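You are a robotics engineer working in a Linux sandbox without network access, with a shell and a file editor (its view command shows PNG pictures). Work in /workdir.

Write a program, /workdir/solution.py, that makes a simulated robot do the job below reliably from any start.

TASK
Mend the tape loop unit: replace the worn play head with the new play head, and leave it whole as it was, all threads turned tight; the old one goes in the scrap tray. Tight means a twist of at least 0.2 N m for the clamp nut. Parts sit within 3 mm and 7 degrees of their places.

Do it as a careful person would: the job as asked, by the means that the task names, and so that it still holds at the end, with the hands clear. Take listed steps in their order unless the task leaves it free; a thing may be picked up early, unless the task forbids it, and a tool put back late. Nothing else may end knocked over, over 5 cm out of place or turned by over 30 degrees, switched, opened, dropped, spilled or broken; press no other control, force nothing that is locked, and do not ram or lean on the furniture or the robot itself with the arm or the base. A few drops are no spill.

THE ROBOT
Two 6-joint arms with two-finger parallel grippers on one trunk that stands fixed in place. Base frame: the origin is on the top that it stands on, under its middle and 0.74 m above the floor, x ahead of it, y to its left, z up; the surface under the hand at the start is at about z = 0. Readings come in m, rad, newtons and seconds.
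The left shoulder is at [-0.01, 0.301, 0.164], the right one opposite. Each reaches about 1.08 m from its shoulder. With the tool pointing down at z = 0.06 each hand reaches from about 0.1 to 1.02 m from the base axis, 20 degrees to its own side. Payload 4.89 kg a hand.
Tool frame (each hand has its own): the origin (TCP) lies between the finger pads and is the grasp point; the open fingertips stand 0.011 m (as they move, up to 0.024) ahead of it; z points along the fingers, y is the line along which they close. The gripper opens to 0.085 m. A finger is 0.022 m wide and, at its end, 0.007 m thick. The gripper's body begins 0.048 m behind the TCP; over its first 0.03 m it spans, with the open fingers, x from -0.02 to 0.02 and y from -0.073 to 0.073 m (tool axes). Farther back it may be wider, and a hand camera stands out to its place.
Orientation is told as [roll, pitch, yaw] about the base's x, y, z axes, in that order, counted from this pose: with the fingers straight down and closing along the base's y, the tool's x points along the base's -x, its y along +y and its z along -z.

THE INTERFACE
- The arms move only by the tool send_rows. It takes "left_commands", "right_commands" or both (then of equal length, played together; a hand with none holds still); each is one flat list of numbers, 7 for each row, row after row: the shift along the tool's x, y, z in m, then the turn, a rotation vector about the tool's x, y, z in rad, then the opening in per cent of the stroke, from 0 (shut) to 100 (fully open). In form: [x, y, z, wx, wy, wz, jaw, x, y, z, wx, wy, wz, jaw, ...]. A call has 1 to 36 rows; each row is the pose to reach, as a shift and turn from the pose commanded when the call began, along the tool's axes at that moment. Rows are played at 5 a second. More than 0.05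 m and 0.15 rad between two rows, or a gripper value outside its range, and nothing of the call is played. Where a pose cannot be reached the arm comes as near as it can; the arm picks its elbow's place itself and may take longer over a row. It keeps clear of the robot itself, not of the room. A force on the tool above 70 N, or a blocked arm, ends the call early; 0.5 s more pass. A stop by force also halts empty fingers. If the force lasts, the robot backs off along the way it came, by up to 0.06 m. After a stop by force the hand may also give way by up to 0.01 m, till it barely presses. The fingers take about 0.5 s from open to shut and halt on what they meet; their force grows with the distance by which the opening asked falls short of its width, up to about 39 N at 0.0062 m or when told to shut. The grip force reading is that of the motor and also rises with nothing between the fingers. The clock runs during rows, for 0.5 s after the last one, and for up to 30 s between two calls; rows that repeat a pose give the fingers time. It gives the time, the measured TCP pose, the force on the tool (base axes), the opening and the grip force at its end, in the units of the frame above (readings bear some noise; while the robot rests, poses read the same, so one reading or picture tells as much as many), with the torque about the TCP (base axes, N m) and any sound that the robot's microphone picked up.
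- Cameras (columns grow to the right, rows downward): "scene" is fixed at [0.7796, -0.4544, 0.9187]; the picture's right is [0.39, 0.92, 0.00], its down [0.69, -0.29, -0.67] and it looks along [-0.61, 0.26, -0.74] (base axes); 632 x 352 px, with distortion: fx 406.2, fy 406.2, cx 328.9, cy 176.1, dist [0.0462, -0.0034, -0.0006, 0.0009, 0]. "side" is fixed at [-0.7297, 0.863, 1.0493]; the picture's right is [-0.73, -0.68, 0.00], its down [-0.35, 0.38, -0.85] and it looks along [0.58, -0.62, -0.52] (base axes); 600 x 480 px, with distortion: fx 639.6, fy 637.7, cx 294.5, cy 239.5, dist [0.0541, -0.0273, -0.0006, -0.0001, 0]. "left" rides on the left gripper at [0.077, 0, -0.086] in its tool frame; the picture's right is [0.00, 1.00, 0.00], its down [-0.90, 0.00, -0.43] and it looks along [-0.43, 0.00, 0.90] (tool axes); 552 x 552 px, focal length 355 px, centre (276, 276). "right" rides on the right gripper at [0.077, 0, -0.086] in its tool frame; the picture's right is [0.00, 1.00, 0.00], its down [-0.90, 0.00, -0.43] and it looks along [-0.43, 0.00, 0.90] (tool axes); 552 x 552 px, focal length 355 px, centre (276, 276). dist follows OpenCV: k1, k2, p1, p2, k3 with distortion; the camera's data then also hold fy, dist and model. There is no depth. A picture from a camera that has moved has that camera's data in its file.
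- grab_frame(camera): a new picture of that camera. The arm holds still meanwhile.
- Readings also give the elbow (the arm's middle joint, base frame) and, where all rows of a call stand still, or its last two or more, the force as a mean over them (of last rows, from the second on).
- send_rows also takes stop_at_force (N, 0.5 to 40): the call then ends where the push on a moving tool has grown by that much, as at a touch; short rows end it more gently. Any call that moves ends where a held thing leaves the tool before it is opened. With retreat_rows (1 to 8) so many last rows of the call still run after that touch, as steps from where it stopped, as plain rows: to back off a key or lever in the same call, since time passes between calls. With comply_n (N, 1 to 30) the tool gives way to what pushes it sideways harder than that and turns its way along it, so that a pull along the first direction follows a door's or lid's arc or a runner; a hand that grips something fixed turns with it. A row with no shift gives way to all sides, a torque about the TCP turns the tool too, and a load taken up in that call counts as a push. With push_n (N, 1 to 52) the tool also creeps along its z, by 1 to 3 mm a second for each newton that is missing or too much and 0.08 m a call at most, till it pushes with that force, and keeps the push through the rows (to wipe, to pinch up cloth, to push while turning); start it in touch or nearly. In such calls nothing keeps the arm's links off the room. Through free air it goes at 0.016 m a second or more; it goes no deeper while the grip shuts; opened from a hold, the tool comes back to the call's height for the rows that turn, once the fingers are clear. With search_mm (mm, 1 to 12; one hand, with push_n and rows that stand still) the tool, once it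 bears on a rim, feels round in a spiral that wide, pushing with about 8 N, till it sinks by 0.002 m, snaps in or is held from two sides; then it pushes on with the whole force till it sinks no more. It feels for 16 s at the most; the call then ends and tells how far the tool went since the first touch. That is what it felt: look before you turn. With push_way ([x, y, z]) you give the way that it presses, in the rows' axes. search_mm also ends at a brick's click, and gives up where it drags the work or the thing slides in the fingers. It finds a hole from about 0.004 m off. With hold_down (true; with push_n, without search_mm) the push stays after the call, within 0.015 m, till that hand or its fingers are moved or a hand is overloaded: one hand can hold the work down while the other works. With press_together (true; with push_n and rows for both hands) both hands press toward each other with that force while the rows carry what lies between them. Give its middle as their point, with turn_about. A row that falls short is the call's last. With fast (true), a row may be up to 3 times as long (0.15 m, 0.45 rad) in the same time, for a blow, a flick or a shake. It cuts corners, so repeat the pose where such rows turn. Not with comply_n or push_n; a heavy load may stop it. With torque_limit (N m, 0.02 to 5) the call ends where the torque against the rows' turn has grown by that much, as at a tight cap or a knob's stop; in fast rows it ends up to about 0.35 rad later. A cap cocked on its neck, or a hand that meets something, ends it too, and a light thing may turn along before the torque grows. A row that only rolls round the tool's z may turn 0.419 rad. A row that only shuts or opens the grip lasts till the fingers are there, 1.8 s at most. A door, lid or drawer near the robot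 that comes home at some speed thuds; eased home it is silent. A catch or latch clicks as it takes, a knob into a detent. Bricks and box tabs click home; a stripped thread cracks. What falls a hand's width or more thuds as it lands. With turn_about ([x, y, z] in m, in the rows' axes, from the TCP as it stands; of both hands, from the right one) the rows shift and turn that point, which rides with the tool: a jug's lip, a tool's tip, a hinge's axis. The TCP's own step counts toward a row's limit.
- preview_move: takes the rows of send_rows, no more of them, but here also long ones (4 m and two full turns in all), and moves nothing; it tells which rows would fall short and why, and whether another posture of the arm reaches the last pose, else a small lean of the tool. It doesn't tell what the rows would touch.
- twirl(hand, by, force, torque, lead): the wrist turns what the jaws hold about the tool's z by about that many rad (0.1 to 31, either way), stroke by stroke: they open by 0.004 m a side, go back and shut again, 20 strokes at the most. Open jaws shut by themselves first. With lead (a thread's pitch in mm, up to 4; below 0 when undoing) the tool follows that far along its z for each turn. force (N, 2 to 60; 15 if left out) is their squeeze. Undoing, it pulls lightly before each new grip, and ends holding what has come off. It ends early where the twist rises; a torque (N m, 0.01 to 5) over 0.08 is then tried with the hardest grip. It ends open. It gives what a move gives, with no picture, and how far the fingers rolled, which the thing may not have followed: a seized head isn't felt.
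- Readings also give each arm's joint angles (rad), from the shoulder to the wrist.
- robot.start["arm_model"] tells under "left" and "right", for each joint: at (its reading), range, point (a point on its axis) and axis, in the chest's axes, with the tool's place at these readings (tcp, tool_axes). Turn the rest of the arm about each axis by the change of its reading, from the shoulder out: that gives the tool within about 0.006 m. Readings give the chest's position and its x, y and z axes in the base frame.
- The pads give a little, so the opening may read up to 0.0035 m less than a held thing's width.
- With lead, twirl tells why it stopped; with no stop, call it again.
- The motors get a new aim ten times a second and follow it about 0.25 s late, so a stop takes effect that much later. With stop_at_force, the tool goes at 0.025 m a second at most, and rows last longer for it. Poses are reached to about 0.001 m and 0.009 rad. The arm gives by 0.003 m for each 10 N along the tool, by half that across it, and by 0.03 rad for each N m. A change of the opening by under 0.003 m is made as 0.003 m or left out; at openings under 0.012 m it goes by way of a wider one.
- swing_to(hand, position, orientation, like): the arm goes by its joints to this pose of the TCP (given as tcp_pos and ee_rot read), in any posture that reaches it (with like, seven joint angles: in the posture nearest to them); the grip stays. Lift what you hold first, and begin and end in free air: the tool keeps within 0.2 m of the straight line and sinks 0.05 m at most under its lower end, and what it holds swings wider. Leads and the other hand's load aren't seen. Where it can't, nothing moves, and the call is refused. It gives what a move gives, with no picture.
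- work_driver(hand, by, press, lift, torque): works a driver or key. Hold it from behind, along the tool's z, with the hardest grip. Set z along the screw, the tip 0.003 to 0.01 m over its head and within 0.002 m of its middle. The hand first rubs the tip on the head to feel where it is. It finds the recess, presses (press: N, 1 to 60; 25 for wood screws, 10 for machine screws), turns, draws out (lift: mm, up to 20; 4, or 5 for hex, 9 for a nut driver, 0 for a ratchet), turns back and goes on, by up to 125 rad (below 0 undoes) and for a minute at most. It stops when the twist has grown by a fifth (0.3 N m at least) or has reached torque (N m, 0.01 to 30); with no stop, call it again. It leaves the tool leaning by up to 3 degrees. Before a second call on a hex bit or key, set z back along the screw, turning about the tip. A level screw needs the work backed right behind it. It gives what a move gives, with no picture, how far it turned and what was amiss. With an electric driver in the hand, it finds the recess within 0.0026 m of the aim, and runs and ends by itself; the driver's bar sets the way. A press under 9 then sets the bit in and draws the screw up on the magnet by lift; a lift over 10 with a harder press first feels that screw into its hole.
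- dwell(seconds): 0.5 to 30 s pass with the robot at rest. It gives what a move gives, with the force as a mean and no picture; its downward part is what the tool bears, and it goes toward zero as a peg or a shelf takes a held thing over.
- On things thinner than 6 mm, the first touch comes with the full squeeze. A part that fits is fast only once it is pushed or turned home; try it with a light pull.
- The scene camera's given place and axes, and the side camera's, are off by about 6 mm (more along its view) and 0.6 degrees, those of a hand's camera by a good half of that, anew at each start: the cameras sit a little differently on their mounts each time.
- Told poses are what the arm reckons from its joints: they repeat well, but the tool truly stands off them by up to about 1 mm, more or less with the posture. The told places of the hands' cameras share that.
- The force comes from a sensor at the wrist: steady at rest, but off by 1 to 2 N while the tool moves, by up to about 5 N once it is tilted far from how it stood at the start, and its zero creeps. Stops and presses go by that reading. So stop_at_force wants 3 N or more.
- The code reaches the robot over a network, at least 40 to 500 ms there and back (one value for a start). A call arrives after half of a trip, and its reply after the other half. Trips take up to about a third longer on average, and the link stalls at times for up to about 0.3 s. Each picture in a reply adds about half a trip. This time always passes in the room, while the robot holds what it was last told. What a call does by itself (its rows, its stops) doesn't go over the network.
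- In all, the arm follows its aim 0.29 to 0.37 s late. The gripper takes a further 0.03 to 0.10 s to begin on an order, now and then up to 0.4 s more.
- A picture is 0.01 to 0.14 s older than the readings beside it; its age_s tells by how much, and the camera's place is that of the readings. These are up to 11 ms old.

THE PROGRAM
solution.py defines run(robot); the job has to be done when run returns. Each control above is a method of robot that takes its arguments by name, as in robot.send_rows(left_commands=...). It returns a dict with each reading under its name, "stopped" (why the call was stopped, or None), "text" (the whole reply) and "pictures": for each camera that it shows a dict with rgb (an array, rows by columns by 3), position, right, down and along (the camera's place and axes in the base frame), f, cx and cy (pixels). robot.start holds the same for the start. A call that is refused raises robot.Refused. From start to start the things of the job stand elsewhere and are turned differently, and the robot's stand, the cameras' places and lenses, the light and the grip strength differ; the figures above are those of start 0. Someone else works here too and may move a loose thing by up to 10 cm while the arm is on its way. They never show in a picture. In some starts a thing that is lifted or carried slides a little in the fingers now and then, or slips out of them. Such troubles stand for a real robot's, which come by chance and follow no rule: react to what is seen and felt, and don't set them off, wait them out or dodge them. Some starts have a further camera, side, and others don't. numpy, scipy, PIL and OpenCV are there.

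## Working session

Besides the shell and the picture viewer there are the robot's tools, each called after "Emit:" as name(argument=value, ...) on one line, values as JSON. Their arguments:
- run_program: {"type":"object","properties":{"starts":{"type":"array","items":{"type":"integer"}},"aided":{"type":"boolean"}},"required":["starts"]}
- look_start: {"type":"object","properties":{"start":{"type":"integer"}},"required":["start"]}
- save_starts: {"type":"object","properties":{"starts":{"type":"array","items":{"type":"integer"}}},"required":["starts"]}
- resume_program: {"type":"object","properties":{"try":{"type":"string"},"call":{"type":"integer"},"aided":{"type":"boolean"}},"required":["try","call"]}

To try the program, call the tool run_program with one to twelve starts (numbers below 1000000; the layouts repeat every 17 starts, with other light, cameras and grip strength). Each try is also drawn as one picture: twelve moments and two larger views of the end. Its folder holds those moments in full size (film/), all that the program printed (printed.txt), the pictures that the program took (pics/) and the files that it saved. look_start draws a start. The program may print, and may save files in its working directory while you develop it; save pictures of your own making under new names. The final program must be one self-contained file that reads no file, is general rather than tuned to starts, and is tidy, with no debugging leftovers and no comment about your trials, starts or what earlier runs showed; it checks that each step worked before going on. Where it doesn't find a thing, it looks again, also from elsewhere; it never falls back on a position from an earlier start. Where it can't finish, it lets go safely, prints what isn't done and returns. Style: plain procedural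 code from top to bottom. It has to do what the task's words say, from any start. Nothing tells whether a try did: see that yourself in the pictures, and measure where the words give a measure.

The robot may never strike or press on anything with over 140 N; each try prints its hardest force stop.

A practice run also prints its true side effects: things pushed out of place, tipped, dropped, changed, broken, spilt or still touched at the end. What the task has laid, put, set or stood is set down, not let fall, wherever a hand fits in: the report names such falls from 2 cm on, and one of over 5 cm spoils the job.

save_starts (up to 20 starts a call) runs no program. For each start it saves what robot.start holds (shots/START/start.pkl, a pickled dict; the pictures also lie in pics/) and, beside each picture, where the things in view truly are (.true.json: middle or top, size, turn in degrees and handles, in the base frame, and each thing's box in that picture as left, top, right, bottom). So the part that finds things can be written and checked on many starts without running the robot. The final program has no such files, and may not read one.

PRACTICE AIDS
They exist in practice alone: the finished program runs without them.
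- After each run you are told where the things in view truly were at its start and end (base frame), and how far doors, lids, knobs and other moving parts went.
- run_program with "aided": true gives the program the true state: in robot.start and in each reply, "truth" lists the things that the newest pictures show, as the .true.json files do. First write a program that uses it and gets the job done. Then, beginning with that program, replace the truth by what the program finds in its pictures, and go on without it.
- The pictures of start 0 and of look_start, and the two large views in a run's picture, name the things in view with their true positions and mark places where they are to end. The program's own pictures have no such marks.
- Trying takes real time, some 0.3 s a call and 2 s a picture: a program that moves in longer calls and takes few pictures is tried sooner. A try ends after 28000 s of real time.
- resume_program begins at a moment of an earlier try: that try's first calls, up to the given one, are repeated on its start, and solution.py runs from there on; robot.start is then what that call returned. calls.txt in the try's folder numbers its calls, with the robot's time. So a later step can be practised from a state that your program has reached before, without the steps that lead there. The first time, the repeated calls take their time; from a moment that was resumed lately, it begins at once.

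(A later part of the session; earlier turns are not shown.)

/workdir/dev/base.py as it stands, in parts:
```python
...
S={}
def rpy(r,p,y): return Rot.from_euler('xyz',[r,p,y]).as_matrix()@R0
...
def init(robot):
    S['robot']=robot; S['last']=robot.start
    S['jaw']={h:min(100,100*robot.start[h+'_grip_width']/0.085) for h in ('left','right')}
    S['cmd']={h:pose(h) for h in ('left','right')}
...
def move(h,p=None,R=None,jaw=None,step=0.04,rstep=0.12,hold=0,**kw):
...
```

```bash
cd /workdir/runs/005_start0; cut -c1-260 printed.txt; tail -3 calls.txt
```

```text
l move at [177.8, -30.8, 190.4] err [-0.2, 0.2, 0.4] [2.0, -2.0, -4.0] F [-0.3, -0.2, -1.0] T [0.05, -0.05, -0.01] w 0.0248 39.4 t 265.0  
l move at [177.6, -30.8, 190.8] err [-0.4, 0.2, 0.8] [-2.0, 0.0, -4.0] F [-0.5, -0.1, -0.7] T [0.04, -0.08, 0.01] w 0.0248 38.9 t 268.8  
l move at [330.3, 259.7, 189.6] err [0.3, -0.3, -0.4] [-4.0, 0.0, -2.0] F [-0.2, -0.3, -0.8] T [0.03, -0.05, 0.02] w 0.0248 38.9 t 271.4  
l move at [330.0, 259.4, 34.5] err [0.0, -0.6, 0.5] [-2.0, -2.0, -2.0] F [-0.2, 0.2, -0.5] T [-0.02, -0.04, 0.0] w 0.0248 39.3 t 273.0  
l move at [330.3, 259.4, 24.9] err [0.3, -0.6, 4.9] [-4.0, 0.0, -2.0] F [-0.5, 0.0, 0.5] T [0.03, -0.09, 0.01] w 0.0248 38.5 t 275.2 stopped in row 8 (left hand): the force on the tool changed by as much as was asked; the commanded pose now lies on the row's l
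l move at [330.3, 259.4, 24.9] err [0.0, 0.0, 0.0] [0.0, 0.0, 0.0] F [-0.1, 0.0, 0.3] T [0.01, -0.06, 0.02] w 0.0516 0.0 t 277.0  
l move at [330.4, 259.4, 74.8] err [0.1, 0.0, -0.1] [-4.0, -2.0, -2.0] F [-0.2, -0.5, -0.5] T [0.09, -0.06, -0.01] w 0.0516 0.1 t 278.2  
l move at [330.0, 259.3, 200.3] err [0.0, -0.7, 0.3] [5.0, -5.0, -2.0] F [-0.3, 0.2, -0.5] T [0.01, -0.06, -0.02] w 0.0516 0.0 t 280.1  
l move at [189.3, -187.1, 191.3] err [-0.2, -0.1, -1.7] [5.0, -2.0, -2.0] F [-0.6, 0.2, -0.4] T [-0.01, -0.11, -0.01] w 0.0424 0.0 t 283.5  
l move at [189.4, -186.8, 172.4] err [-0.1, 0.2, 29.4] [4.0, -2.0, -0.0] F [-0.3, -0.1, 0.3] T [0.03, -0.04, 0.04] w 0.0424 0.1 t 284.6  
l twirl {'by': -31, 'force': 25, 'lead': -1.0} at [189.3, -186.8, 172.5] err [-0.2, 0.2, 29.5] [4.0, -2.0, -0.0] F [-0.1, 0.4, 0.0] T [-0.04, -0.01, 0.03] w 0.0 31.6 t 287.2 the jaws are shut, and hold nothing ['fingers rolled: 0.0', 'strokes: 0']
   rot [0.002, 0.004, -1.501] [('stopped', 'the jaws are shut, and hold nothing'), ('time', 287.2), ('fingers rolled', 0.0), ('strokes', 0)]
    TRUE clamp nut [0.33, 0.259, 0.007] [0.025, 0.025, 0.013] -179.0 0 [0.0, 0.013]
    TRUE clamp nut [0.189, -0.187, 0.124] [0.025, 0.025, 0.013] -86.0 0 [0.117, 0.13]
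l move at [189.4, -186.7, 199.3] err [0.1, 0.1, -13.2] [-2.0, -0.0, 0.0] F [-0.1, 0.1, -0.6] T [0.0, -0.02, -0.01] w 0.0 31.3 t 289.0  
l move at [189.5, -186.7, 198.9] err [0.2, 0.1, -13.6] [3.0, 2.0, -827.0] F [-0.4, 0.1, -0.3] T [0.02, -0.06, -0.03] w 0.0 31.9 t 291.2  
l move at [665.9, 58.0, 199.8] err [335.9, -272.0, -12.7] [-1.0, 4.0, -829.0] F [-2.5, -0.7, 2.1] T [0.09, -0.08, 0.0] w 0.0 31.4 t 294.8  
l move at [665.8, 57.8, 23.5] err [335.8, -272.2, -10.5] [3.0, 1.0, -829.0] F [-2.4, 0.7, 7.0] T [-0.01, -0.11, 0.0] w 0.0 31.5 t 296.6  
l move at [665.8, 57.8, 23.5] err [335.8, -272.2, 3.5] [3.0, 1.0, -829.0] F [-1.9, -0.3, 2.7] T [0.04, -0.15, 0.02] w 0.0 31.4 t 297.8 stopped in row 3 (left hand): the force on the tool changed by as much as was asked; the commanded pose now lies on the row's
l move at [666.1, 58.1, 23.5] err [0.3, 0.3, 0.0] [-1.0, -1.0, 2.0] F [0.0, 0.1, -0.1] T [0.0, -0.03, 0.03] w 0.0512 0.1 t 299.9  
l move at [665.9, 57.9, 73.4] err [0.1, 0.1, -0.1] [-2.0, -2.0, 2.0] F [0.1, 0.1, -0.6] T [0.01, 0.02, -0.02] w 0.0512 0.0 t 302.1  
l move at [330.5, 330.4, 198.5] err [0.5, 0.4, -1.5] [-3.0, -5.0, -0.0] F [-0.1, -0.3, -0.4] T [0.05, -0.04, 0.0] w 0.0512 0.1 t 305.5  
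l move at [183.1, -108.3, 202.8] err [-0.9, 0.7, -0.2] [3.0, -5.0, 2.0] F [0.0, 0.0, 0.0] T [0.02, 0.02, 0.0] w 0.0852 0.1 t 308.9  
l move at [183.8, -108.2, 189.3] err [0.3, 0.8, -0.1] [0.0, -2.0, -4.0] F [0.0, 0.1, -0.4] T [-0.01, -0.03, -0.01] w 0.0852 0.0 t 312.7  
l move at [183.7, -108.1, 203.0] err [-0.3, 0.9, 0.0] [-4.0, 2.0, -2.0] F [0.0, -0.3, -0.8] T [0.07, -0.01, -0.01] w 0.0432 0.1 t 316.6  
l move at [183.7, -108.3, 132.9] err [-0.3, 0.7, -0.1] [-4.0, 2.0, -2.0] F [0.1, 0.5, -0.3] T [-0.07, -0.01, 0.01] w 0.0432 0.0 t 318.4  
l move at [183.6, -108.3, 133.2] err [-0.4, 0.7, 0.2] [-7.0, 2.0, -2.0] F [-0.8, 0.5, 0.7] T [-0.11, -0.02, -0.01] w 0.018 39.1 t 320.2  
l move at [183.8, -108.7, 134.1] err [-0.2, 0.3, -2.9] [4.0, 4.0, -2.0] F [0.3, -3.2, -8.2] T [0.16, -0.07, 0.01] w 0.018 38.9 t 321.5  
l move at [183.7, -108.5, 135.8] err [-0.3, 0.5, -5.2] [4.0, 4.0, -0.0] F [0.1, -8.1, -14.1] T [0.15, -0.07, 0.05] w 0.018 38.5 t 322.5  
l move at [183.8, -108.6, 139.5] err [-0.2, 0.4, -11.5] [-2.0, 5.0, -0.0] F [1.4, -11.1, -29.6] T [-0.11, -0.13, 0.04] w 0.018 38.9 t 323.9  
l move at [183.9, -108.3, 171.0] err [-0.1, 0.7, 0.0] [-5.0, 2.0, -2.0] F [-0.6, 0.1, -0.4] T [0.0, -0.09, -0.01] w 0.0 30.9 t 325.3 stopped in row 4 (left hand): the held thing left the tool; the commanded pose is now the measured one 
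l move at [184.0, -107.9, 191.4] err [0.1, 0.4, 0.4] [2.0, 0.0, -0.0] F [0.0, 0.0, -0.1] T [0.02, -0.02, -0.02] w 0.0 31.3 t 326.9  
    TRUE head shield [0.183, -0.108, 0.103] [0.097, 0.029, 0.011] -86.0 0 [0.097, 0.108]
    TRUE clamp bar [0.183, -0.108, 0.113] [0.178, 0.018, 0.009] -86.0 0 [0.108, 0.117]
l move at [249.3, 100.2, 199.9] err [-0.7, 0.2, -0.1] [-7.0, 3.0, -2.0] F [-0.9, -0.4, 0.0] T [0.07, -0.14, 0.0] w 0.0 31.2 t 329.1  
l move at [300.1, 110.8, 199.9] err [0.1, 0.8, -0.1] [-2.0, 2.0, -2.0] F [-0.5, 0.2, -0.5] T [-0.03, -0.1, 0.01] w 0.0 31.1 t 330.3  
l move at [299.6, 110.3, 33.5] err [-0.4, 0.3, 0.5] [-2.0, -0.0, -2.0] F [-0.1, -0.1, 0.4] T [0.02, -0.02, 0.02] w 0.0 31.3 t 332.1  
l move at [300.0, 110.3, 23.6] err [0.0, 0.3, 4.6] [-2.0, -0.0, -0.0] F [-0.3, -0.3, -0.1] T [0.08, -0.08, 0.02] w 0.0 31.7 t 334.1 stopped in row 7 (left hand): the force on the tool changed by as much as was asked; the commanded pose now lies on the row's li
l move at [300.1, 110.3, 23.9] err [0.1, 0.0, 0.3] [-0.0, 0.0, -2.0] F [-0.5, -0.4, 0.0] T [0.08, -0.11, 0.03] w 0.0512 0.0 t 336.1  
l move at [299.8, 110.5, 73.8] err [-0.2, 0.2, 0.2] [-2.0, -2.0, -0.0] F [-0.4, 0.8, -0.4] T [-0.08, -0.07, -0.01] w 0.0512 0.2 t 337.3  
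l move at [299.9, 110.5, 199.8] err [-0.1, 0.5, -0.2] [-2.0, -2.0, -0.0] F [-0.5, -0.2, -0.1] T [0.03, -0.1, 0.01] w 0.0512 0.1 t 339.1  
    TRUE clamp bar [0.183, -0.108, 0.113] [0.178, 0.018, 0.009] -86.0 0 [0.108, 0.117]
l move at [184.1, -109.5, 188.8] err [0.6, -0.5, -0.6] [9.0, 1.0, -3.0] F [-0.6, 0.2, -0.3] T [-0.01, -0.1, 0.0] w 0.0512 0.1 t 342.8  
l move at [147.2, -111.7, 179.9] err [0.2, -0.1, 0.1] [-2.0, -0.0, 4.0] F [-0.9, -0.7, -0.2] T [0.14, -0.12, 0.03] w 0.0512 0.1 t 344.8  
l move at [184.5, -109.6, 203.0] err [0.5, -0.6, 0.0] [-2.0, -4.0, -3.0] F [-0.6, 0.3, -0.9] T [-0.03, -0.09, -0.01] w 0.0512 0.0 t 348.6  
l move at [184.3, -109.7, 119.4] err [0.3, -0.7, -0.6] [0.0, -2.0, -2.0] F [-0.3, 0.3, -0.3] T [-0.02, -0.04, 0.02] w 0.0512 0.0 t 350.8  
l move at [184.2, -109.6, 119.3] err [0.2, -0.6, -0.7] [0.0, -2.0, -2.0] F [-0.4, 0.2, -0.2] T [0.0, -0.06, 0.01] w 0.0288 38.9 t 352.6  
l move at [184.0, -109.2, 119.7] err [0.0, -0.2, -4.3] [4.0, 2.0, -2.0] F [-0.3, 0.3, -9.2] T [-0.16, -0.01, 0.06] w 0.0288 38.5 t 353.9  
l move at [184.0, -108.8, 119.9] err [0.0, 0.2, -8.1] [4.0, 2.0, -0.0] F [1.7, -3.9, -23.3] T [-0.19, -0.02, 0.01] w 0.0288 38.3 t 354.9  
l move at [184.0, -107.3, 122.1] err [0.0, 1.7, -15.9] [9.0, 4.0, -4.0] F [0.4, 1.7, -43.5] T [0.11, 0.02, 0.0] w 0.0288 38.6 t 356.3  
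l move at [185.1, -110.5, 155.7] err [1.1, -1.5, -2.3] [-4.0, -7.0, 4.0] F [-0.1, 0.1, 0.0] T [0.01, -0.01, -0.02] w 0.0 31.2 t 357.5 stopped in row 4 (left hand): the held thing left the tool; the commanded pose is now the measured one 
l move at [185.0, -110.1, 185.1] err [-0.1, 0.4, -0.6] [3.0, 2.0, 1.0] F [0.2, -0.2, 0.2] T [0.03, 0.02, 0.0] w 0.0 31.7 t 359.5  
    TRUE erase head [0.177, -0.072, 0.091] [0.018, 0.022, 0.03] -86.0 0 [0.076, 0.106]
    TRUE new play head [0.16, 0.183, 0.011] [0.018, 0.022, 0.03] -86.0 90 [-0.001, 0.023]
    TRUE head shield [0.179, -0.108, 0.103] [0.097, 0.029, 0.011] -86.0 0 [0.097, 0.108]
    TRUE head cover [0.45, 0.3, 0.033] [0.197, 0.052, 0.065] 0.0 0 [0.0, 0.065]
    TRUE spare head pad [0.22, 0.2, 0.006] [0.07, 0.07, 0.012] -83.0 0 [0.0, 0.012]
l move at [249.5, 319.9, 185.2] err [-0.5, -0.1, -0.5] [0.0, -4.0, 2.0] F [-0.8, -0.1, -0.2] T [0.03, -0.12, 0.0] w 0.0 31.5 t 363.3  
l move at [250.4, 320.1, 114.7] err [0.4, 0.1, 82.7] [-0.0, 2.0, 2.0] F [-0.9, 0.0, -0.2] T [0.02, -0.13, 0.02] w 0.0 31.3 t 364.5  
l move at [249.3, 320.4, 113.7] err [-0.7, 0.4, 95.7] [2.0, -0.0, 0.0] F [-0.5, 0.0, -0.6] T [0.01, -0.09, 0.02] w 0.0 31.6 t 365.9  
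l move at [249.3, 320.4, 113.7] err [-0.7, 0.4, 95.7] [2.0, -0.0, 0.0] F [-0.4, -0.4, -0.4] T [0.06, -0.08, 0.02] w 0.0516 0.1 t 367.9  
l move at [250.2, 320.1, 164.2] err [0.2, 0.1, 96.2] [2.0, -2.0, 2.0] F [-0.2, -0.3, -0.8] T [0.06, -0.05, 0.01] w 0.0516 0.1 t 369.1  
l move at [249.7, 320.0, 295.6] err [-0.3, 0.0, 95.6] [2.0, -2.0, 2.0] F [0.2, -0.1, -0.6] T [0.05, 0.01, 0.0] w 0.0516 0.0 t 370.9  
    TRUE head shield [0.179, -0.108, 0.103] [0.097, 0.029, 0.011] -86.0 0 [0.097, 0.108]
l move at [219.5, -0.5, 295.8] err [-0.5, -0.5, 95.8] [5.0, -1.0, 0.0] F [0.1, 0.1, -0.3] T [-0.02, 0.0, 0.01] w 0.0852 0.1 t 373.6  
l move at [196.1, -108.2, 234.6] err [-0.3, -0.1, 95.2] [2.0, 5.0, 0.0] F [-0.3, 0.4, 0.2] T [-0.05, -0.06, 0.0] w 0.0852 0.0 t 375.1  
    TRUE erase head [0.177, -0.072, 0.091] [0.018, 0.022, 0.03] -86.0 0 [0.076, 0.106]
    TRUE new play head [0.16, 0.183, 0.011] [0.018, 0.022, 0.03] -86.0 90 [-0.001, 0.023]
    TRUE head shield [0.179, -0.108, 0.103] [0.097, 0.029, 0.011] -86.0 0 [0.097, 0.108]
    TRUE head cover [0.45, 0.3, 0.033] [0.197, 0.052, 0.065] 0.0 0 [0.0, 0.065]
    TRUE spare head pad [0.22, 0.2, 0.006] [0.07, 0.07, 0.012] -83.0 0 [0.0, 0.012]
l move at [166.9, -110.2, 233.2] err [0.5, 0.0, 95.5] [-2.0, 1.0, 0.0] F [-0.6, -0.7, -0.2] T [0.13, -0.1, 0.06] w 0.0852 0.2 t 377.1  
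l move at [216.1, -106.4, 255.5] err [0.1, 0.4, 96.1] [-3.0, -0.0, -1.0] F [0.1, -0.3, -0.3] T [0.05, 0.0, -0.01] w 0.0852 0.0 t 380.0  
l move at [185.0, -147.4, 244.1] err [0.4, -0.3, 95.7] [1.0, 0.0, -2.0] F [-0.4, 0.2, -0.6] T [-0.01, -0.06, 0.0] w 0.0852 0.2 t 383.8  
l move at [184.9, -147.3, 244.1] err [0.3, -0.2, 95.7] [1.0, 0.0, -0.0] F [0.0, 0.4, -0.3] T [-0.03, 0.0, 0.0] w 0.0852 0.0 t 385.1  
141 383.8 s send_rows
142 384.0 s grab_frame
143 385.1 s send_rows
```

```bash
cd /workdir/runs/005_start0; grep -n "stopped in row" printed.txt | cut -c140-520 | head -3; ls film
```

```text
ped in row 8 (left hand): the force on the tool changed by as much as was asked; the commanded pose now lies on the row's line, as far along as the tool got 
topped in row 3 (left hand): the force on the tool changed by as much as was asked; the commanded pose now lies on the row's line, as far along as the tool got ['heard: thud, thud']
pped in row 4 (left hand): the held thing left the tool; the commanded pose is now the measured one 
00_48s.png
01_54s.png
02_66s.png
03_72s.png
04_136s.png
05_201s.png
06_278s.png
07_295s.png
08_313s.png
09_330s.png
10_368s.png
11_385s.png
```

View /workdir/runs/005_start0/film.png

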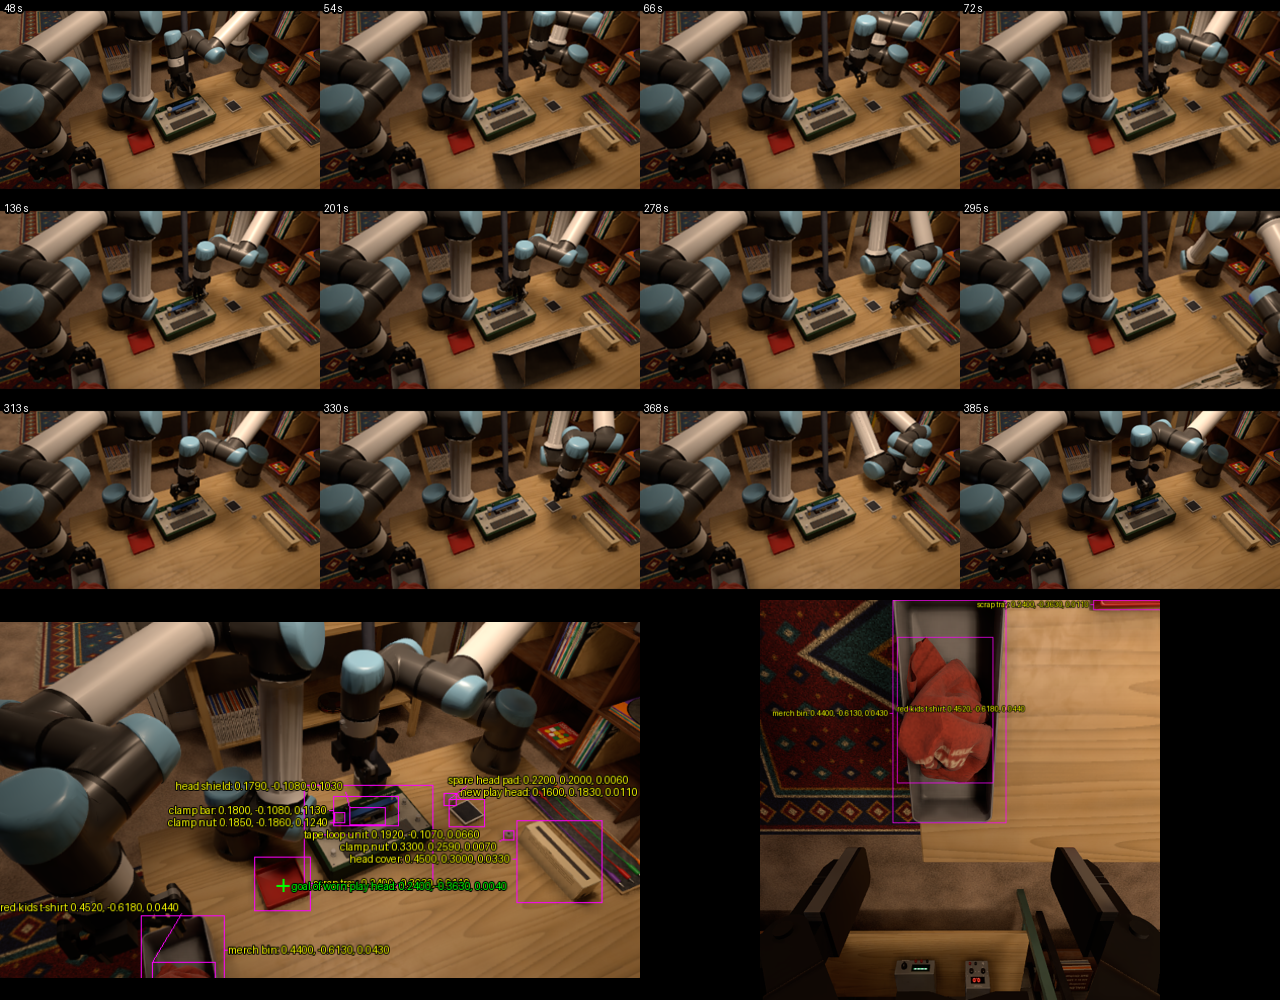

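```bash
cd /workdir; cat > dev/e5.py <<'EOF'
def prev(h,*poses):
    p0,Rc=S['cmd'][h]; rows=[]
    for p,R in poses:
        rows+=list(Rc.T@(np.array(p)-p0))+list(Rot.from_matrix(Rc.T@R).as_rotvec())+[S['jaw'][h]]
    try: r=S['robot'].preview_move(**{h+'_commands':[float(x) for x in rows]})
    except S['robot'].Refused as e: return {'text':'REFUSED '+str(e)}
    return r
def run(robot):
    init(robot)
    r=move('right',[0.45,-0.45,0.55],rpy(0,0,0)); print(r['text'])
    r=move('left',[0.42,0.3,0.42],rpy(0,0,0))
    t=time.time()
    r=prev('left',([0.3,0.3,0.2],rpy(0,0,0))); print(r)
    for p in ([0.25,0.32,0.02],[0.212,0.44,0.02],[0.2,0.2,0.143],[0.19,-0.187,0.143],[0.158,-0.247,0.03],[0.24,-0.363,0.03],[0.142,0.13,0.143],[0.147,-0.026,0.143]):
        for y in (0,-90,-179,90):
            R=rpy(0,0,np.radians(y))
            r=prev('left',([p[0],p[1],0.3],R),(p,R))
            print(p,y,r['text'].replace('\n',' | '))
    print('real',time.time()-t)
    r=move('left',None,None); print(r['text'])
    r=move('left',[0.25,0.32,0.2],rpy(0,0,0))
    r=move('left',[0.25,0.32,0.06],rpy(0,0,0)); print(r['text']); print([k for k in r])
EOF
cat dev/base.py dev/e5.py > solution.py
```

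```text
(no output)
```

Emit:
run_program(starts=[0])

```text
start 0: the program ran to its end; ended at 15 s after 38 calls; force stops 0; side effects: none; picture: runs/006_start0/film.png
truly, at the start (base frame, m): tape loop unit middle [0.196, -0.108, 0.066], turned -86.0 degrees; new play head middle [0.16, 0.183, 0.011], turned -86.0 degrees; head cover middle [0.184, -0.109, 0.105], turned -86.0 degrees; echo scrap top [0.24, -0.363, 0.004], turned -89.0 degrees; echo leaflet middle [0.463, -0.039, 0.133], turned -94.0 degrees; red kids t-shirt middle [0.452, -0.618, 0.044], its own corners (two of the hem, then the upper outer ends) [[0.446, -0.558, 0.01], [0.46, -0.619, 0.006], [0.349, -0.661, 0.005], [0.534, -0.571, 0.005]], the middle of its top edge [0.422, -0.663, 0.009], 16% lying open; merch bin middle [0.44, -0.613, 0.043], turned -90.0 degrees
truly, at the end (base frame, m): tape loop unit middle [0.196, -0.108, 0.066], turned -86.0 degrees; new play head middle [0.16, 0.183, 0.011], turned -86.0 degrees; head cover middle [0.184, -0.109, 0.105], turned -86.0 degrees; echo scrap top [0.24, -0.363, 0.004], turned -89.0 degrees; purple mini plug middle [0.242, 0.407, 0.014], turned 90.0 degrees; red mini plug middle [0.242, 0.439, 0.014], turned 90.0 degrees; spare head pad middle [0.22, 0.2, 0.006], turned -83.0 degrees; green mini plug middle [0.242, 0.471, 0.014], turned 90.0 degrees; purple mini lead middle [0.395, 0.407, 0.011]; orange mini plug middle [0.242, 0.503, 0.014], turned 90.0 degrees; red mini lead middle [0.395, 0.439, 0.011]; left lead board middle [0.395, 0.455, 0.004], turned -90.0 degrees; green mini lead middle [0.395, 0.471, 0.011]; orange mini lead middle [0.395, 0.503, 0.011]; purple mini plug middle [0.548, 0.407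, 0.014], turned -90.0 degrees; red mini plug middle [0.548, 0.439, 0.014], turned -90.0 degrees
0.02] w 0.0852 0.0 t 11.0  
time: 11.0
left_tcp_pos: [0.42, 0.2999, 0.4202]
left_ee_rot: [0.0, 0.002, 0.0]
left_force: [0.6, -0.6, -0.2]
left_mean force: [0.44, -0.42, -0.34]
left_ft_torque: [0.1, 0.06, -0.02]
left_grip_width: 0.0852
left_grasp_force: 0.0
left_joint angles: [-0.038, -0.3, 0.0, 1.634, 1.332, 1.571, -0.038]
left_elbow: [-0.0651, 0.408, 0.57]
right_tcp_pos: [0.4494, -0.4503, 0.5497]
right_ee_rot: [0.0, 0.002, -0.002]
right_force: [-0.8, 0.3, 0.3]
right_mean force: [-0.58, 0.3, 0.15]
right_ft_torque: [-0.05, -0.12, 0.0]
right_grip_width: 0.0852
right_grasp_force: 0.0
right_joint angles: [-0.428, -0.154, 0.0, 1.166, 1.011, 1.571, -0.428]
right_elbow: [0.0039, -0.3868, 0.5839]
left joints allow a turn about the tool's z of: [2.967, -2.967]
chest position: [-0.0, -0.0001, 0.164]
chest axes: [[1.0, 0.0, 0.0], [0.0, 1.0, 0.0], [0.0, 0.0, 1.0]]
l move at [250.0, 320.2, 200.5] err [0.0, 0.2, 0.5] [0.0, -2.0, 0.0] F [-0.2, -1.1, -0.3] T [0.17, -0.03, 0.02] w 0.0852 0.0 t 13.2  
l move at [250.3, 320.2, 114.3] err [0.3, 0.2, 54.3] [0.0, 2.0, 0.0] F [-0.1, -0.5, -0.2] T [0.09, -0.01, 0.0] w 0.0852 0.1 t 14.6  
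time: 14.6
left_tcp_pos: [0.2503, 0.3202, 0.1143]
left_ee_rot: [0.0, 0.002, 0.0]
left_force: [-0.1, -0.5, -0.2]
left_ft_torque: [0.09, -0.01, 0.0]
left_grip_width: 0.0852
left_grasp_force: 0.1
left_joint angles: [-0.19, -0.822, 0.0, 2.642, 1.819, 1.571, -0.19]
left_elbow: [-0.245, 0.3541, 0.4529]
left hand out of reach, approached as far as the arm can: row 3 (row 3: the arm would meet the robot's body; short by 0.019 m and 0.0 rad)
right_tcp_pos: [0.4494, -0.4504, 0.5497]
right_ee_rot: [0.0, 0.002, -0.002]
right_force: [-0.6, 0.3, 0.1]
right_ft_torque: [-0.05, -0.09, 0.01]
right_grip_width: 0.0852
right_grasp_force: 0.0
right_joint angles: [-0.428, -0.154, 0.0, 1.166, 1.011, 1.571, -0.428]
right_elbow: [0.0031, -0.386, 0.5839]
left joints allow a turn about the tool's z of: [2.793, -0.175]
chest position: [-0.0, -0.0001, 0.164]
chest axes: [[1.0, 0.0, 0.0], [0.0, 1.0, 0.0], [0.0, 0.0, 1.0]]
['stopped', 'text', 'time', 'left_tcp_pos', 'left_ee_rot', 'left_force', 'left_ft_torque', 'left_grip_width', 'left_grasp_force', 'left_joint angles', 'left_elbow', 'left hand out of reach, approached as far as the arm can', 'right_tcp_pos', 'right_ee_rot', 'right_force', 'right_ft_torque', 'right_grip_width', 'right_grasp_force', 'right_joint angles', 'right_elbow', "left joints allow a turn about the tool's z of", 'chest position', 'chest axes', 'pictures']
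```

```bash
cd /workdir/runs/006_start0; grep -v "^right_\|^chest" printed.txt | cut -c1-420
```

```text
r move at [449.2, -450.1, 549.9] err [-0.8, -0.1, -0.1] [-1.0, 0.0, -2.0] F [-0.6, 0.3, 0.4] T [-0.04, -0.09, 0.0] w 0.0852 0.0 t 2.2  
time: 2.2
left_tcp_pos: [0.5602, -0.0318, 0.3381]
left_ee_rot: [0.0, 0.0, 0.0]
left_force: [0.4, 0.0, 0.2]
left_ft_torque: [-0.01, 0.05, 0.0]
left_grip_width: 0.0852
left_grasp_force: 0.1
left_joint angles: [0.534, 0.41, 0.0, 1.093, 1.503, 1.571, 0.534]
left_elbow: [0.2021, 0.328, 0.554]
right joints allow a turn about the tool's z of: [3.491, -2.618]
l move at [419.6, 300.0, 420.2] err [-0.4, 0.0, 0.2] [-4.0, 0.0, 0.0] F [0.3, -0.4, -0.1] T [0.08, 0.02, -0.02] w 0.0852 0.0 t 5.0  
{'stopped': None, 'text': 'every row is in reach', 'every row is in reach': '', 'pictures': {}}
[0.25, 0.32, 0.02] 0 left hand would fall short: row 2 (row 2: the arm would meet the robot's body; short by 0.095 m and 0.0 rad; no clear posture reaches the last pose from here; it does with the tool turned by [0.0, 0.262, 0.0] rad about the base axes)
[0.25, 0.32, 0.02] -90 left hand would fall short: row 2 (row 2: the arm would meet the robot's body; short by 0.042 m and 0.0 rad; no clear posture reaches the last pose from here; it does with the tool turned by [0.0, 0.262, 0.0] rad about the base axes)
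[0.25, 0.32, 0.02] -179 left hand would fall short: row 1, 2 (row 1: joint 6 at its end (1 is at the shoulder); short by 0.015 m and 0.227 rad; no clear posture reaches the last pose from here; it does with the tool turned by [0.262, 0.0, 0.0] rad about the base axes)
[0.25, 0.32, 0.02] 90 left hand would fall short: row 2 (row 2: the arm would meet the robot's body; short by 0.042 m and 0.0 rad; no clear posture reaches the last pose from here; it does with the tool turned by [-0.192, 0.192, 0.0] rad about the base axes)
[0.212, 0.44, 0.02] 0 left hand would fall short: row 1, 2 (row 1: the arm would meet the robot's body; short by 0.051 m and 0.0 rad; no clear posture reaches the last pose from here; it does with the tool turned by [-0.367, 0.367, 0.0] rad about the base axes)
[0.212, 0.44, 0.02] -90 left hand would fall short: row 1, 2 (row 1: the arm would meet the robot's body; short by 0.051 m and 0.279 rad; no clear posture reaches the last pose from here)
[0.212, 0.44, 0.02] -179 left hand would fall short: row 1, 2 (row 1: joint 6 at its end (1 is at the shoulder); short by 0.065 m and 0.716 rad; no clear posture reaches the last pose from here; it does with the tool turned by [0.175, 0.192, 0.0] rad about the base axes)
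[0.212, 0.44, 0.02] 90 left hand would fall short: row 1, 2 (row 1: the arm would meet the robot's body; short by 0.051 m and 0.279 rad; no clear posture reaches the last pose from here)
[0.2, 0.2, 0.143] 0 every row is in reach
[0.2, 0.2, 0.143] -90 every row is in reach
[0.2, 0.2, 0.143] -179 every row is in reach
[0.2, 0.2, 0.143] 90 every row is in reach
[0.19, -0.187, 0.143] 0 left hand would fall short: row 2 (row 2: the arm would meet the other arm; short by 0.07 m and 0.0 rad; no clear posture reaches the last pose from here; it does with the tool turned by [-0.192, 0.192, 0.0] rad about the base axes)
[0.19, -0.187, 0.143] -90 left hand would fall short: row 2 (row 2: the arm would meet the other arm; short by 0.009 m and 0.0 rad; no clear posture reaches the last pose from here; it does with the tool turned by [0.0, 0.262, 0.0] rad about the base axes)
[0.19, -0.187, 0.143] -179 left hand would fall short: row 2 (row 2: the arm would meet the other arm; short by 0.069 m and 0.0 rad; no clear posture reaches the last pose from here; it does with the tool turned by [-0.192, 0.175, 0.0] rad about the base axes)
[0.19, -0.187, 0.143] 90 left hand would fall short: row 2 (row 2: the arm would meet the other arm; short by 0.031 m and 0.0 rad; no clear posture reaches the last pose from here; it does with the tool turned by [-0.262, 0.0, 0.0] rad about the base axes)
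[0.158, -0.247, 0.03] 0 left hand would fall short: row 1, 2 (row 1: the arm would meet the other arm; short by 0.062 m and 0.0 rad; no clear posture reaches the last pose from here)
[0.158, -0.247, 0.03] -90 left hand would fall short: row 1, 2 (row 1: the arm would meet the other arm; short by 0.062 m and 0.157 rad; no clear posture reaches the last pose from here)
[0.158, -0.247, 0.03] -179 left hand would fall short: row 1, 2 (row 1: the arm would meet the other arm; short by 0.063 m and 0.314 rad; no clear posture reaches the last pose from here)
[0.158, -0.247, 0.03] 90 left hand would fall short: row 1, 2 (row 1: the arm would meet the other arm; short by 0.062 m and 0.157 rad; no clear posture reaches the last pose from here)
[0.24, -0.363, 0.03] 0 left hand would fall short: row 1, 2 (row 1: the arm would meet the other arm; short by 0.02 m and 0.0 rad; no clear posture reaches the last pose from here; it does with the tool turned by [0.192, 0.192, 0.0] rad about the base axes)
[0.24, -0.363, 0.03] -90 left hand would fall short: row 1, 2 (row 1: the arm would meet the other arm; short by 0.02 m and 0.052 rad; no clear posture reaches the last pose from here; it does with the tool turned by [0.0, 0.262, 0.0] rad about the base axes)
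[0.24, -0.363, 0.03] -179 left hand would fall short: row 1, 2 (row 1: the arm would meet the other arm; short by 0.019 m and 0.087 rad; no clear posture reaches the last pose from here; it does with the tool turned by [-0.192, 0.175, 0.0] rad about the base axes)
[0.24, -0.363, 0.03] 90 left hand would fall short: row 1, 2 (row 1: the arm would meet the other arm; short by 0.02 m and 0.052 rad; no clear posture reaches the last pose from here; it does with the tool turned by [-0.192, 0.192, 0.0] rad about the base axes)
[0.142, 0.13, 0.143] 0 every row is in reach
[0.142, 0.13, 0.143] -90 every row is in reach
[0.142, 0.13, 0.143] -179 every row is in reach
[0.142, 0.13, 0.143] 90 every row is in reach
[0.147, -0.026, 0.143] 0 every row is in reach
[0.147, -0.026, 0.143] -90 every row is in reach
[0.147, -0.026, 0.143] -179 every row is in reach
[0.147, -0.026, 0.143] 90 every row is in reach
real 6.930651903152466
l move at [420.0, 299.9, 420.2] err [0.0, -0.1, 0.2] [0.0, 2.0, 0.0] F [0.6, -0.6, -0.2] T [0.1, 0.06, -0.02] w 0.0852 0.0 t 11.0  
time: 11.0
left_tcp_pos: [0.42, 0.2999, 0.4202]
left_ee_rot: [0.0, 0.002, 0.0]
left_force: [0.6, -0.6, -0.2]
left_mean force: [0.44, -0.42, -0.34]
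left_ft_torque: [0.1, 0.06, -0.02]
left_grip_width: 0.0852
left_grasp_force: 0.0
left_joint angles: [-0.038, -0.3, 0.0, 1.634, 1.332, 1.571, -0.038]
left_elbow: [-0.0651, 0.408, 0.57]
left joints allow a turn about the tool's z of: [2.967, -2.967]
l move at [250.0, 320.2, 200.5] err [0.0, 0.2, 0.5] [0.0, -2.0, 0.0] F [-0.2, -1.1, -0.3] T [0.17, -0.03, 0.02] w 0.0852 0.0 t 13.2  
l move at [250.3, 320.2, 114.3] err [0.3, 0.2, 54.3] [0.0, 2.0, 0.0] F [-0.1, -0.5, -0.2] T [0.09, -0.01, 0.0] w 0.0852 0.1 t 14.6  
time: 14.6
left_tcp_pos: [0.2503, 0.3202, 0.1143]
left_ee_rot: [0.0, 0.002, 0.0]
left_force: [-0.1, -0.5, -0.2]
left_ft_torque: [0.09, -0.01, 0.0]
left_grip_width: 0.0852
left_grasp_force: 0.1
left_joint angles: [-0.19, -0.822, 0.0, 2.642, 1.819, 1.571, -0.19]
left_elbow: [-0.245, 0.3541, 0.4529]
left hand out of reach, approached as far as the arm can: row 3 (row 3: the arm would meet the robot's body; short by 0.019 m and 0.0 rad)
left joints allow a turn about the tool's z of: [2.793, -0.175]
['stopped', 'text', 'time', 'left_tcp_pos', 'left_ee_rot', 'left_force', 'left_ft_torque', 'left_grip_width', 'left_grasp_force', 'left_joint angles', 'left_elbow', 'left hand out of reach, approached as far as the arm can', 'right_tcp_pos', 'right_ee_rot', 'right_force', 'right_ft_torque', 'right_grip_width', 'right_grasp_force', 'right_joint angles', 'right_elbow', "left joints allow a turn about the tool's z of", 
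```

```bash
cd /workdir; cat > dev/base.py <<'EOF'
import numpy as np, cv2, pickle, time
from scipy.spatial.transform import Rotation as Rot
R0=np.diag([-1.,1,-1])
S={}
class Trouble(Exception): pass
def rpy(r,p,y): return Rot.from_euler('xyz',[r,p,y]).as_matrix()@R0
def att(yaw,lean=0.): return rpy(0,lean,yaw)
def pose(h,r=None):
    r=r or S['last']
    return np.array(r[h+'_tcp_pos'],float), rpy(*r[h+'_ee_rot'])
def init(robot):
    S['robot']=robot; S['last']=robot.start
    S['jaw']={h:(min(100,100*robot.start[h+'_grip_width']/0.085) if robot.start[h+'_grasp_force']<5 else 0) for h in ('left','right')}
    S['cmd']={h:pose(h) for h in ('left','right')}
STD=('tcp_pos','ee_rot','force','ft_torque','grip_width','grasp_force','joint angles','elbow','mean force')
def show(h,tag,r):
    pe,Re=pose(h,r); pc,Rc=S['cmd'][h]
    extra=[l for l in r['text'].split('\n') if not l.startswith(tuple(a+'_'+b for a in ('left','right') for b in STD)+('time','chest','left joints','right joints'))]
    print(h[0],tag,np.round(pe*1000,1).tolist(),'err',np.round((pe-pc)*1000,1).tolist(),np.round(Rot.from_matrix(Re@Rc.T).as_rotvec()*1000).astype(int).tolist(),'F',r[h+'_force'],'T',r[h+'_ft_torque'],'w',r[h+'_grip_width'],r[h+'_grasp_force'],'t',r['time'],extra or '')
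def path(h,poses,step,rstep):
    out=[]; p0,Rc=S['cmd'][h]
    for p,R in poses:
        p=p0 if p is None else np.array(p,float); R=Rc if R is None else R
        w=Rot.from_matrix(Rc.T@R).as_rotvec()
        n=max(1,int(np.ceil(max(np.linalg.norm(p-p0)/step,np.linalg.norm(w)/rstep)-1e-6)))
        out+=[(p0+(p-p0)*i/n,Rc@Rot.from_rotvec(w*i/n).as_matrix()) for i in range(1,n+1)]
        p0,Rc=p,R
    return out
def rows(h,pts):
    p0,Rc=S['cmd'][h]
    return {h+'_commands':[float(x) for p,R in pts for x in (*(Rc.T@(p-p0)),*Rot.from_matrix(Rc.T@R).as_rotvec(),S['jaw'][h])]}
def prev(h,*poses):
    r=S['robot'].preview_move(**rows(h,path(h,poses,0.3,1.0)))
    return r['text']
def ok(h,*poses): return 'every row' in prev(h,*poses)
def move(h,p=None,R=None,jaw=None,step=0.045,rstep=0.14,hold=0,via=(),check=True,**kw):
    robot=S['robot']
    if jaw is not None: S['jaw'][h]=jaw
    poses=list(via)+[(p,R)]
    pts=path(h,poses,step,rstep); 
    if check and len(pts)>1:
        t=prev(h,*poses)
        if 'every row' not in t: print('PREVIEW',p,t); raise Trouble(t)
    pts+=pts[-1:]*hold
    while pts:
        Rc=S['cmd'][h][1]; m=0
        while m<min(36,len(pts)) and Rot.from_matrix(Rc.T@pts[m][1]).magnitude()<2.9: m+=1
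        r=S['last']=robot.send_rows(**rows(h,pts[:m]),**kw)
        S['cmd'][h]=pts[m-1]; pts=pts[m:]
        short=any('out of reach' in k for k in r)
        if r['stopped'] or short: break
    show(h,'mv',r)
    if r['stopped'] or short or 'push_n' in kw or 'comply_n' in kw: S['cmd'][h]=pose(h)
    if short: raise Trouble('short')
    return r
def rel(h,dz=0,d=(0,0,0),**kw): return move(h,S['cmd'][h][0]+np.array(d)+[0,0,dz],**kw)
def roll(h,ang,dz=0,jaw=None,rate=0.41,pre=0,**kw):
    if jaw is not None: S['jaw'][h]=jaw
    n=int(np.ceil(abs(ang)/rate)); rr=[0,0,0,0,0,0,S['jaw'][h]]*pre
    for i in range(1,n+1): rr+=[0,0,dz*i/n,0,0,ang*i/n,S['jaw'][h]]
    r=S['last']=S['robot'].send_rows(**{h+'_commands':[float(x) for x in rr]},**kw)
    p,R=S['cmd'][h]; S['cmd'][h]=(p+R@[0,0,dz],R@Rot.from_rotvec([0,0,ang]).as_matrix())
    show(h,'roll %.2f'%ang,r)
    if r['stopped'] or any('out of reach' in k for k in r): S['cmd'][h]=pose(h)
    return r
def room(h): return S['last'][h+" joints allow a turn about the tool's z of"]
def twirl(h,**kw):
    r=S['last']=S['robot'].twirl(hand=h,**kw); show(h,'twirl %s'%kw,r)
    S['cmd'][h]=pose(h); return r
CAM_P=np.array([0.077,0,-0.086]); CAM_A=np.array([-0.4307,0,0.9025])
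def shot(h,name=None):
    r=S['robot'].grab_frame(camera=h)
    S['shot']=r
    pic=r['pictures'][h]
    if name:
        cv2.imwrite(name+'.png',pic['rgb'][:,:,::-1])
        pickle.dump(dict(r,last={k:v for k,v in S['last'].items() if k!='pictures'}),open(name+'.pkl','wb'))
    return pic
def campose(target,dist,R): return np.array(target)-dist*(R@CAM_A)-R@CAM_P
def look(h,target,dist,R,name=None):
    move(h,campose(target,dist,R),R)
    return shot(h,name)
def truth(name,r=None):
    for t in (r or S['robot'].start)['truth']:
        if t['name']==name: return t
def tr(*names):
    for t in S['shot'].get('truth',[]):
        if any(n in t['name'] for n in names): print('    TRUE',t['name'],t.get('centre'),t.get('size'),t.get('yaw'),t.get('tilt'),t.get('foot_top_z'))
def setdown(h,P,R,name,jaw=60):
    p=S['cmd'][h][0]
    move(h,np.array(P)+[0,0,0.008],R,via=[([P[0],P[1],p[2]],R)])
    r=move(h,np.array(P)+[0,0,-0.006],R,stop_at_force=4,step=0.002)
    shot(h,name+'_down')
    move(h,jaw=jaw,hold=2)
    rel(h,0.05); shot(h,name+'_left')
    move(h,[P[0],P[1],0.2],R)
def park_right():
    p=S['cmd']['right'][0]
    move('right',[0.0,-0.235,0.6],att(1.2),via=[([p[0],p[1],0.5],att(0)),([0.3,-0.25,0.6],att(0.3))])
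EOF
cat > dev/e6.py <<'EOF'
def undo(h,name):
    total=0; lift=0
    for i in range(12):
        a,b=room(h); print('room',a,b)
        if a>0.3: roll(h,a-0.1,jaw=42,pre=1 if i else 0)
        a,b=room(h); ang=max(b+0.1,-5.2)
        move(h,jaw=0,hold=0)
        roll(h,ang,dz=ang/6.283*0.001); total+=ang
        shot(h,f'{name}_{i}'); tr('nut'); print('turns',total/6.283)
        if total<-4.5*6.283:
            p=S['cmd'][h][0]
            r=rel(h,0.003,hold=1)
            if r[h+'_force'][2]>-3: print('free'); return
            move(h,p)
    raise Trouble('nut')
def run(robot):
    init(robot)
    h='left'
    park_right(); print(S['last']['right_joint angles'],S['last']['right_elbow'])
    C=truth('head cover'); c=np.array(C['centre']); yaw=np.radians(C['yaw']+90)
    R=att(yaw-np.pi/2); Rz=att(0)
    move(h,[0.28,0,0.40],Rz,via=[([*S['cmd'][h][0][:2],0.42],None)]); shot(h,'over0')
    T=np.array(truth('echo scrap')['top'])
    for y in (0,-45,-90,-135,45): print('tray',y,prev(h,(T+[0,0,0.25],att(np.radians(y))),(T+[0,0,0.03],att(np.radians(y)))))
    move(h,c+[0,0,0.06],R,via=[(c+[0,0,0.15],R)])
    move(h,c+[0,0,0.022],R,step=0.015)
    move(h,jaw=0)
    for dz in (0.002,0.002,0.002,0.002): rel(h,dz)
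    rel(h,0.075,step=0.015)
    move(h,[0.28,0.2,0.21],R)
    setdown(h,[0.47,0.33,0.055],Rz,'cover',100)
    u=np.array([np.sin(yaw),-np.cos(yaw),0])
    for k in (0,1):
        n=c+u*0.078*(2*k-1); n[2]=0.143
        move(h,n+[0,0,0.05],R,jaw=45); move(h,n,R,step=0.015)
        undo(h,f'nut{k}')
        rel(h,0.04,step=0.01); shot(h,f'nut{k}_up')
        roll(h,-Rot.from_matrix(R.T@S['cmd'][h][1]).as_rotvec()[2] if False else room(h)[0]-2.9)
        move(h,[0.28,0.2,0.2],R)
        setdown(h,[0.36+0.05*k,0.22,0.026],Rz,f'n{k}',50)
    c[2]=0.113
    look(h,c,0.18,att(yaw),'bar_b')
    move(h,c+[0,0,0.07],R,jaw=50); shot(h,'bar_a')
    move(h,[c[0],c[1],0.1085+0.0245],R,step=0.015)
    move(h,jaw=0); shot(h,'bar_c')
    for dz in (0.003,0.003,0.01,0.04):
        r=rel(h,dz,step=0.01)
        if r[h+'_force'][2]<-8: raise Trouble('bar')
    shot(h,'bar_d'); tr('bar','shield')
    move(h,[0.25,0.1,0.2],R)
    setdown(h,[0.31,0.13,0.025],R,'bar',45); tr('bar')
    look(h,c,0.18,att(yaw),'sh_a')
    look(h,c,0.18,att(yaw,-0.5),'sh_b')
    move(h,c+[0,0,0.07],R,jaw=60); shot(h,'sh_c')
    move(h,[c[0],c[1],0.097+0.023],R,step=0.015)
    move(h,jaw=0); shot(h,'sh_d')
    for dz in (0.003,0.003,0.01,0.06):
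        r=rel(h,dz,step=0.01)
        if r[h+'_force'][2]<-15: raise Trouble('shield')
    shot(h,'sh_e'); tr('shield','head')
    move(h,[0.28,0.2,0.2],R)
    setdown(h,[0.53,0.24,0.024],Rz,'sh'); tr('shield')
    move(h,[0.22,0,0.2],Rz,jaw=100,via=[([0.3,0.2,0.2],Rz)])
    c[2]=0.09
    look(h,c,0.16,att(yaw),'hd_a'); tr('head')
    look(h,c,0.17,att(yaw,-0.6),'hd_b')
    look(h,c,0.18,att(yaw,0.44),'hd_c')
    look(h,c+[0,-0.03,0],0.16,R,'hd_d')
    move(h,None,R)
EOF
cat dev/base.py dev/e6.py > solution.py
```

```text
(no output)
```

Emit:
run_program(starts=[0], aided=true)

```text
start 0: the program ran to its end; ended at 304 s after 226 calls; force stops 0; side effects: none; picture: runs/007_start0/film.png
truly, at the start (base frame, m): tape loop unit middle [0.196, -0.108, 0.066], turned -86.0 degrees; new play head middle [0.16, 0.183, 0.011], turned -86.0 degrees; head cover middle [0.184, -0.109, 0.105], turned -86.0 degrees; echo scrap top [0.24, -0.363, 0.004], turned -89.0 degrees; echo leaflet middle [0.463, -0.039, 0.133], turned -94.0 degrees; red kids t-shirt middle [0.452, -0.618, 0.044], its own corners (two of the hem, then the upper outer ends) [[0.446, -0.558, 0.01], [0.46, -0.619, 0.006], [0.349, -0.661, 0.005], [0.534, -0.571, 0.005]], the middle of its top edge [0.422, -0.663, 0.009], 16% lying open; merch bin middle [0.44, -0.613, 0.043], turned -90.0 degrees
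truly, at the end (base frame, m): tape loop unit middle [0.196, -0.108, 0.066], turned -86.0 degrees; erase head middle [0.181, -0.073, 0.091], turned -86.0 degrees; record head middle [0.184, -0.109, 0.091], turned -86.0 degrees; new play head middle [0.16, 0.183, 0.011], turned -86.0 degrees; head shield middle [0.53, 0.239, 0.006], turned 0.0 degrees; clamp bar middle [0.31, 0.131, 0.005], turned -86.0 degrees; clamp nut middle [0.359, 0.22, 0.007], turned 63.0 degrees; head cover middle [0.47, 0.33, 0.033], turned 0.0 degrees; worn play head middle [0.186, -0.145, 0.091], turned -86.0 degrees; echo scrap top [0.24, -0.363, 0.004], turned -89.0 degrees; scrap tray middle [0.24, -0.363, 0.011], turned -89.0 degrees; echo leaflet middle [0.468, -0.05, 0.133], turned -94.0 degrees; spare head pad middle [0.22, 0.2, 0.006], turned -83.0 degrees
shield [0.183, -0.109, 0.178] [0.097, 0.029, 0.011] -86.0 0 [0.173, 0.184]
    TRUE head cover [0.47, 0.33, 0.033] [0.197, 0.052, 0.065] 0.0 0 [0.0, 0.065]
    TRUE spare head pad [0.22, 0.2, 0.006] [0.07, 0.07, 0.012] -83.0 0 [0.0, 0.012]
l mv [279.7, 199.7, 200.0] err [-0.3, -0.3, 0.0] [-2, -1, -2] F [-0.3, -0.1, -0.8] T [0.06, -0.07, 0.0] w 0.0288 38.4 t 277.9 
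l mv [530.3, 239.4, 32.8] err [0.3, -0.6, 0.8] [-4, -7, -2] F [0.0, -0.1, -0.7] T [0.03, -0.04, 0.04] w 0.0288 38.4 t 281.9 
l mv [530.0, 239.5, 23.4] err [0.0, -0.5, 5.4] [-2, -5, -3] F [-0.3, 0.5, 1.2] T [0.0, -0.05, 0.01] w 0.0288 38.5 t 284.1 ["stopped in row 7 (left hand): the force on the tool changed by as much as was asked; the commanded pose now lies on the row's line, as far along as the tool got"]
l mv [530.0, 239.5, 23.4] err [0.0, 0.0, 0.0] [-1, 0, 0] F [-0.3, 0.4, 0.0] T [-0.03, -0.07, 0.01] w 0.0508 0.0 t 285.9 
l mv [530.8, 239.2, 73.5] err [0.8, -0.3, 0.1] [2, 1, 0] F [-0.2, -0.2, -0.7] T [0.03, -0.04, 0.0] w 0.0508 0.1 t 287.3 
l mv [529.9, 239.2, 200.2] err [-0.1, -0.8, 0.2] [0, -2, -3] F [-0.6, 0.3, -0.4] T [-0.02, -0.09, -0.02] w 0.0508 0.1 t 289.1 
    TRUE head shield [0.53, 0.239, 0.006] [0.097, 0.029, 0.011] 0.0 0 [0.0, 0.011]
l mv [220.3, -0.5, 200.1] err [0.3, -0.5, 0.1] [5, 2, -2] F [0.3, -0.2, -0.6] T [0.01, 0.05, 0.0] w 0.0848 0.2 t 292.3 
l mv [192.7, -109.3, 148.5] err [0.6, -0.9, 0.1] [5, 5, -4] F [-0.2, 0.1, -0.3] T [0.0, -0.04, -0.01] w 0.0848 0.0 t 293.9 
    TRUE erase head [0.181, -0.073, 0.091] [0.018, 0.022, 0.03] -86.0 0 [0.076, 0.106]
    TRUE record head [0.184, -0.109, 0.091] [0.018, 0.022, 0.03] -86.0 0 [0.076, 0.106]
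    TRUE new play head [0.16, 0.183, 0.011] [0.018, 0.022, 0.03] -86.0 90 [-0.001, 0.023]
    TRUE head cover [0.47, 0.33, 0.033] [0.197, 0.052, 0.065] 0.0 0 [0.0, 0.065]
    TRUE worn play head [0.186, -0.145, 0.091] [0.018, 0.022, 0.03] -86.0 0 [0.076, 0.106]
    TRUE spare head pad [0.22, 0.2, 0.006] [0.07, 0.07, 0.012] -83.0 0 [0.0, 0.012]
l mv [152.0, -112.2, 147.7] err [2.9, -0.8, -0.1] [1, 33, 0] F [-0.9, -0.6, -0.7] T [0.12, -0.18, 0.03] w 0.0848 0.0 t 296.0 
l mv [219.5, -107.2, 157.6] err [3.5, -0.4, -1.8] [-6, 29, -2] F [0.1, 0.5, -0.5] T [-0.08, 0.02, 0.05] w 0.0848 0.1 t 298.8 
l mv [187.9, -148.0, 147.2] err [3.3, -0.9, -1.2] [0, 31, 0] F [-0.3, 0.3, -0.2] T [-0.01, -0.04, 0.0] w 0.0848 0.0 t 302.4 
l mv [188.0, -147.9, 147.2] err [3.4, -0.8, -1.2] [0, 31, 2] F [-0.5, 0.4, -0.3] T [-0.01, -0.05, -0.01] w 0.0848 0.1 t 303.7
```

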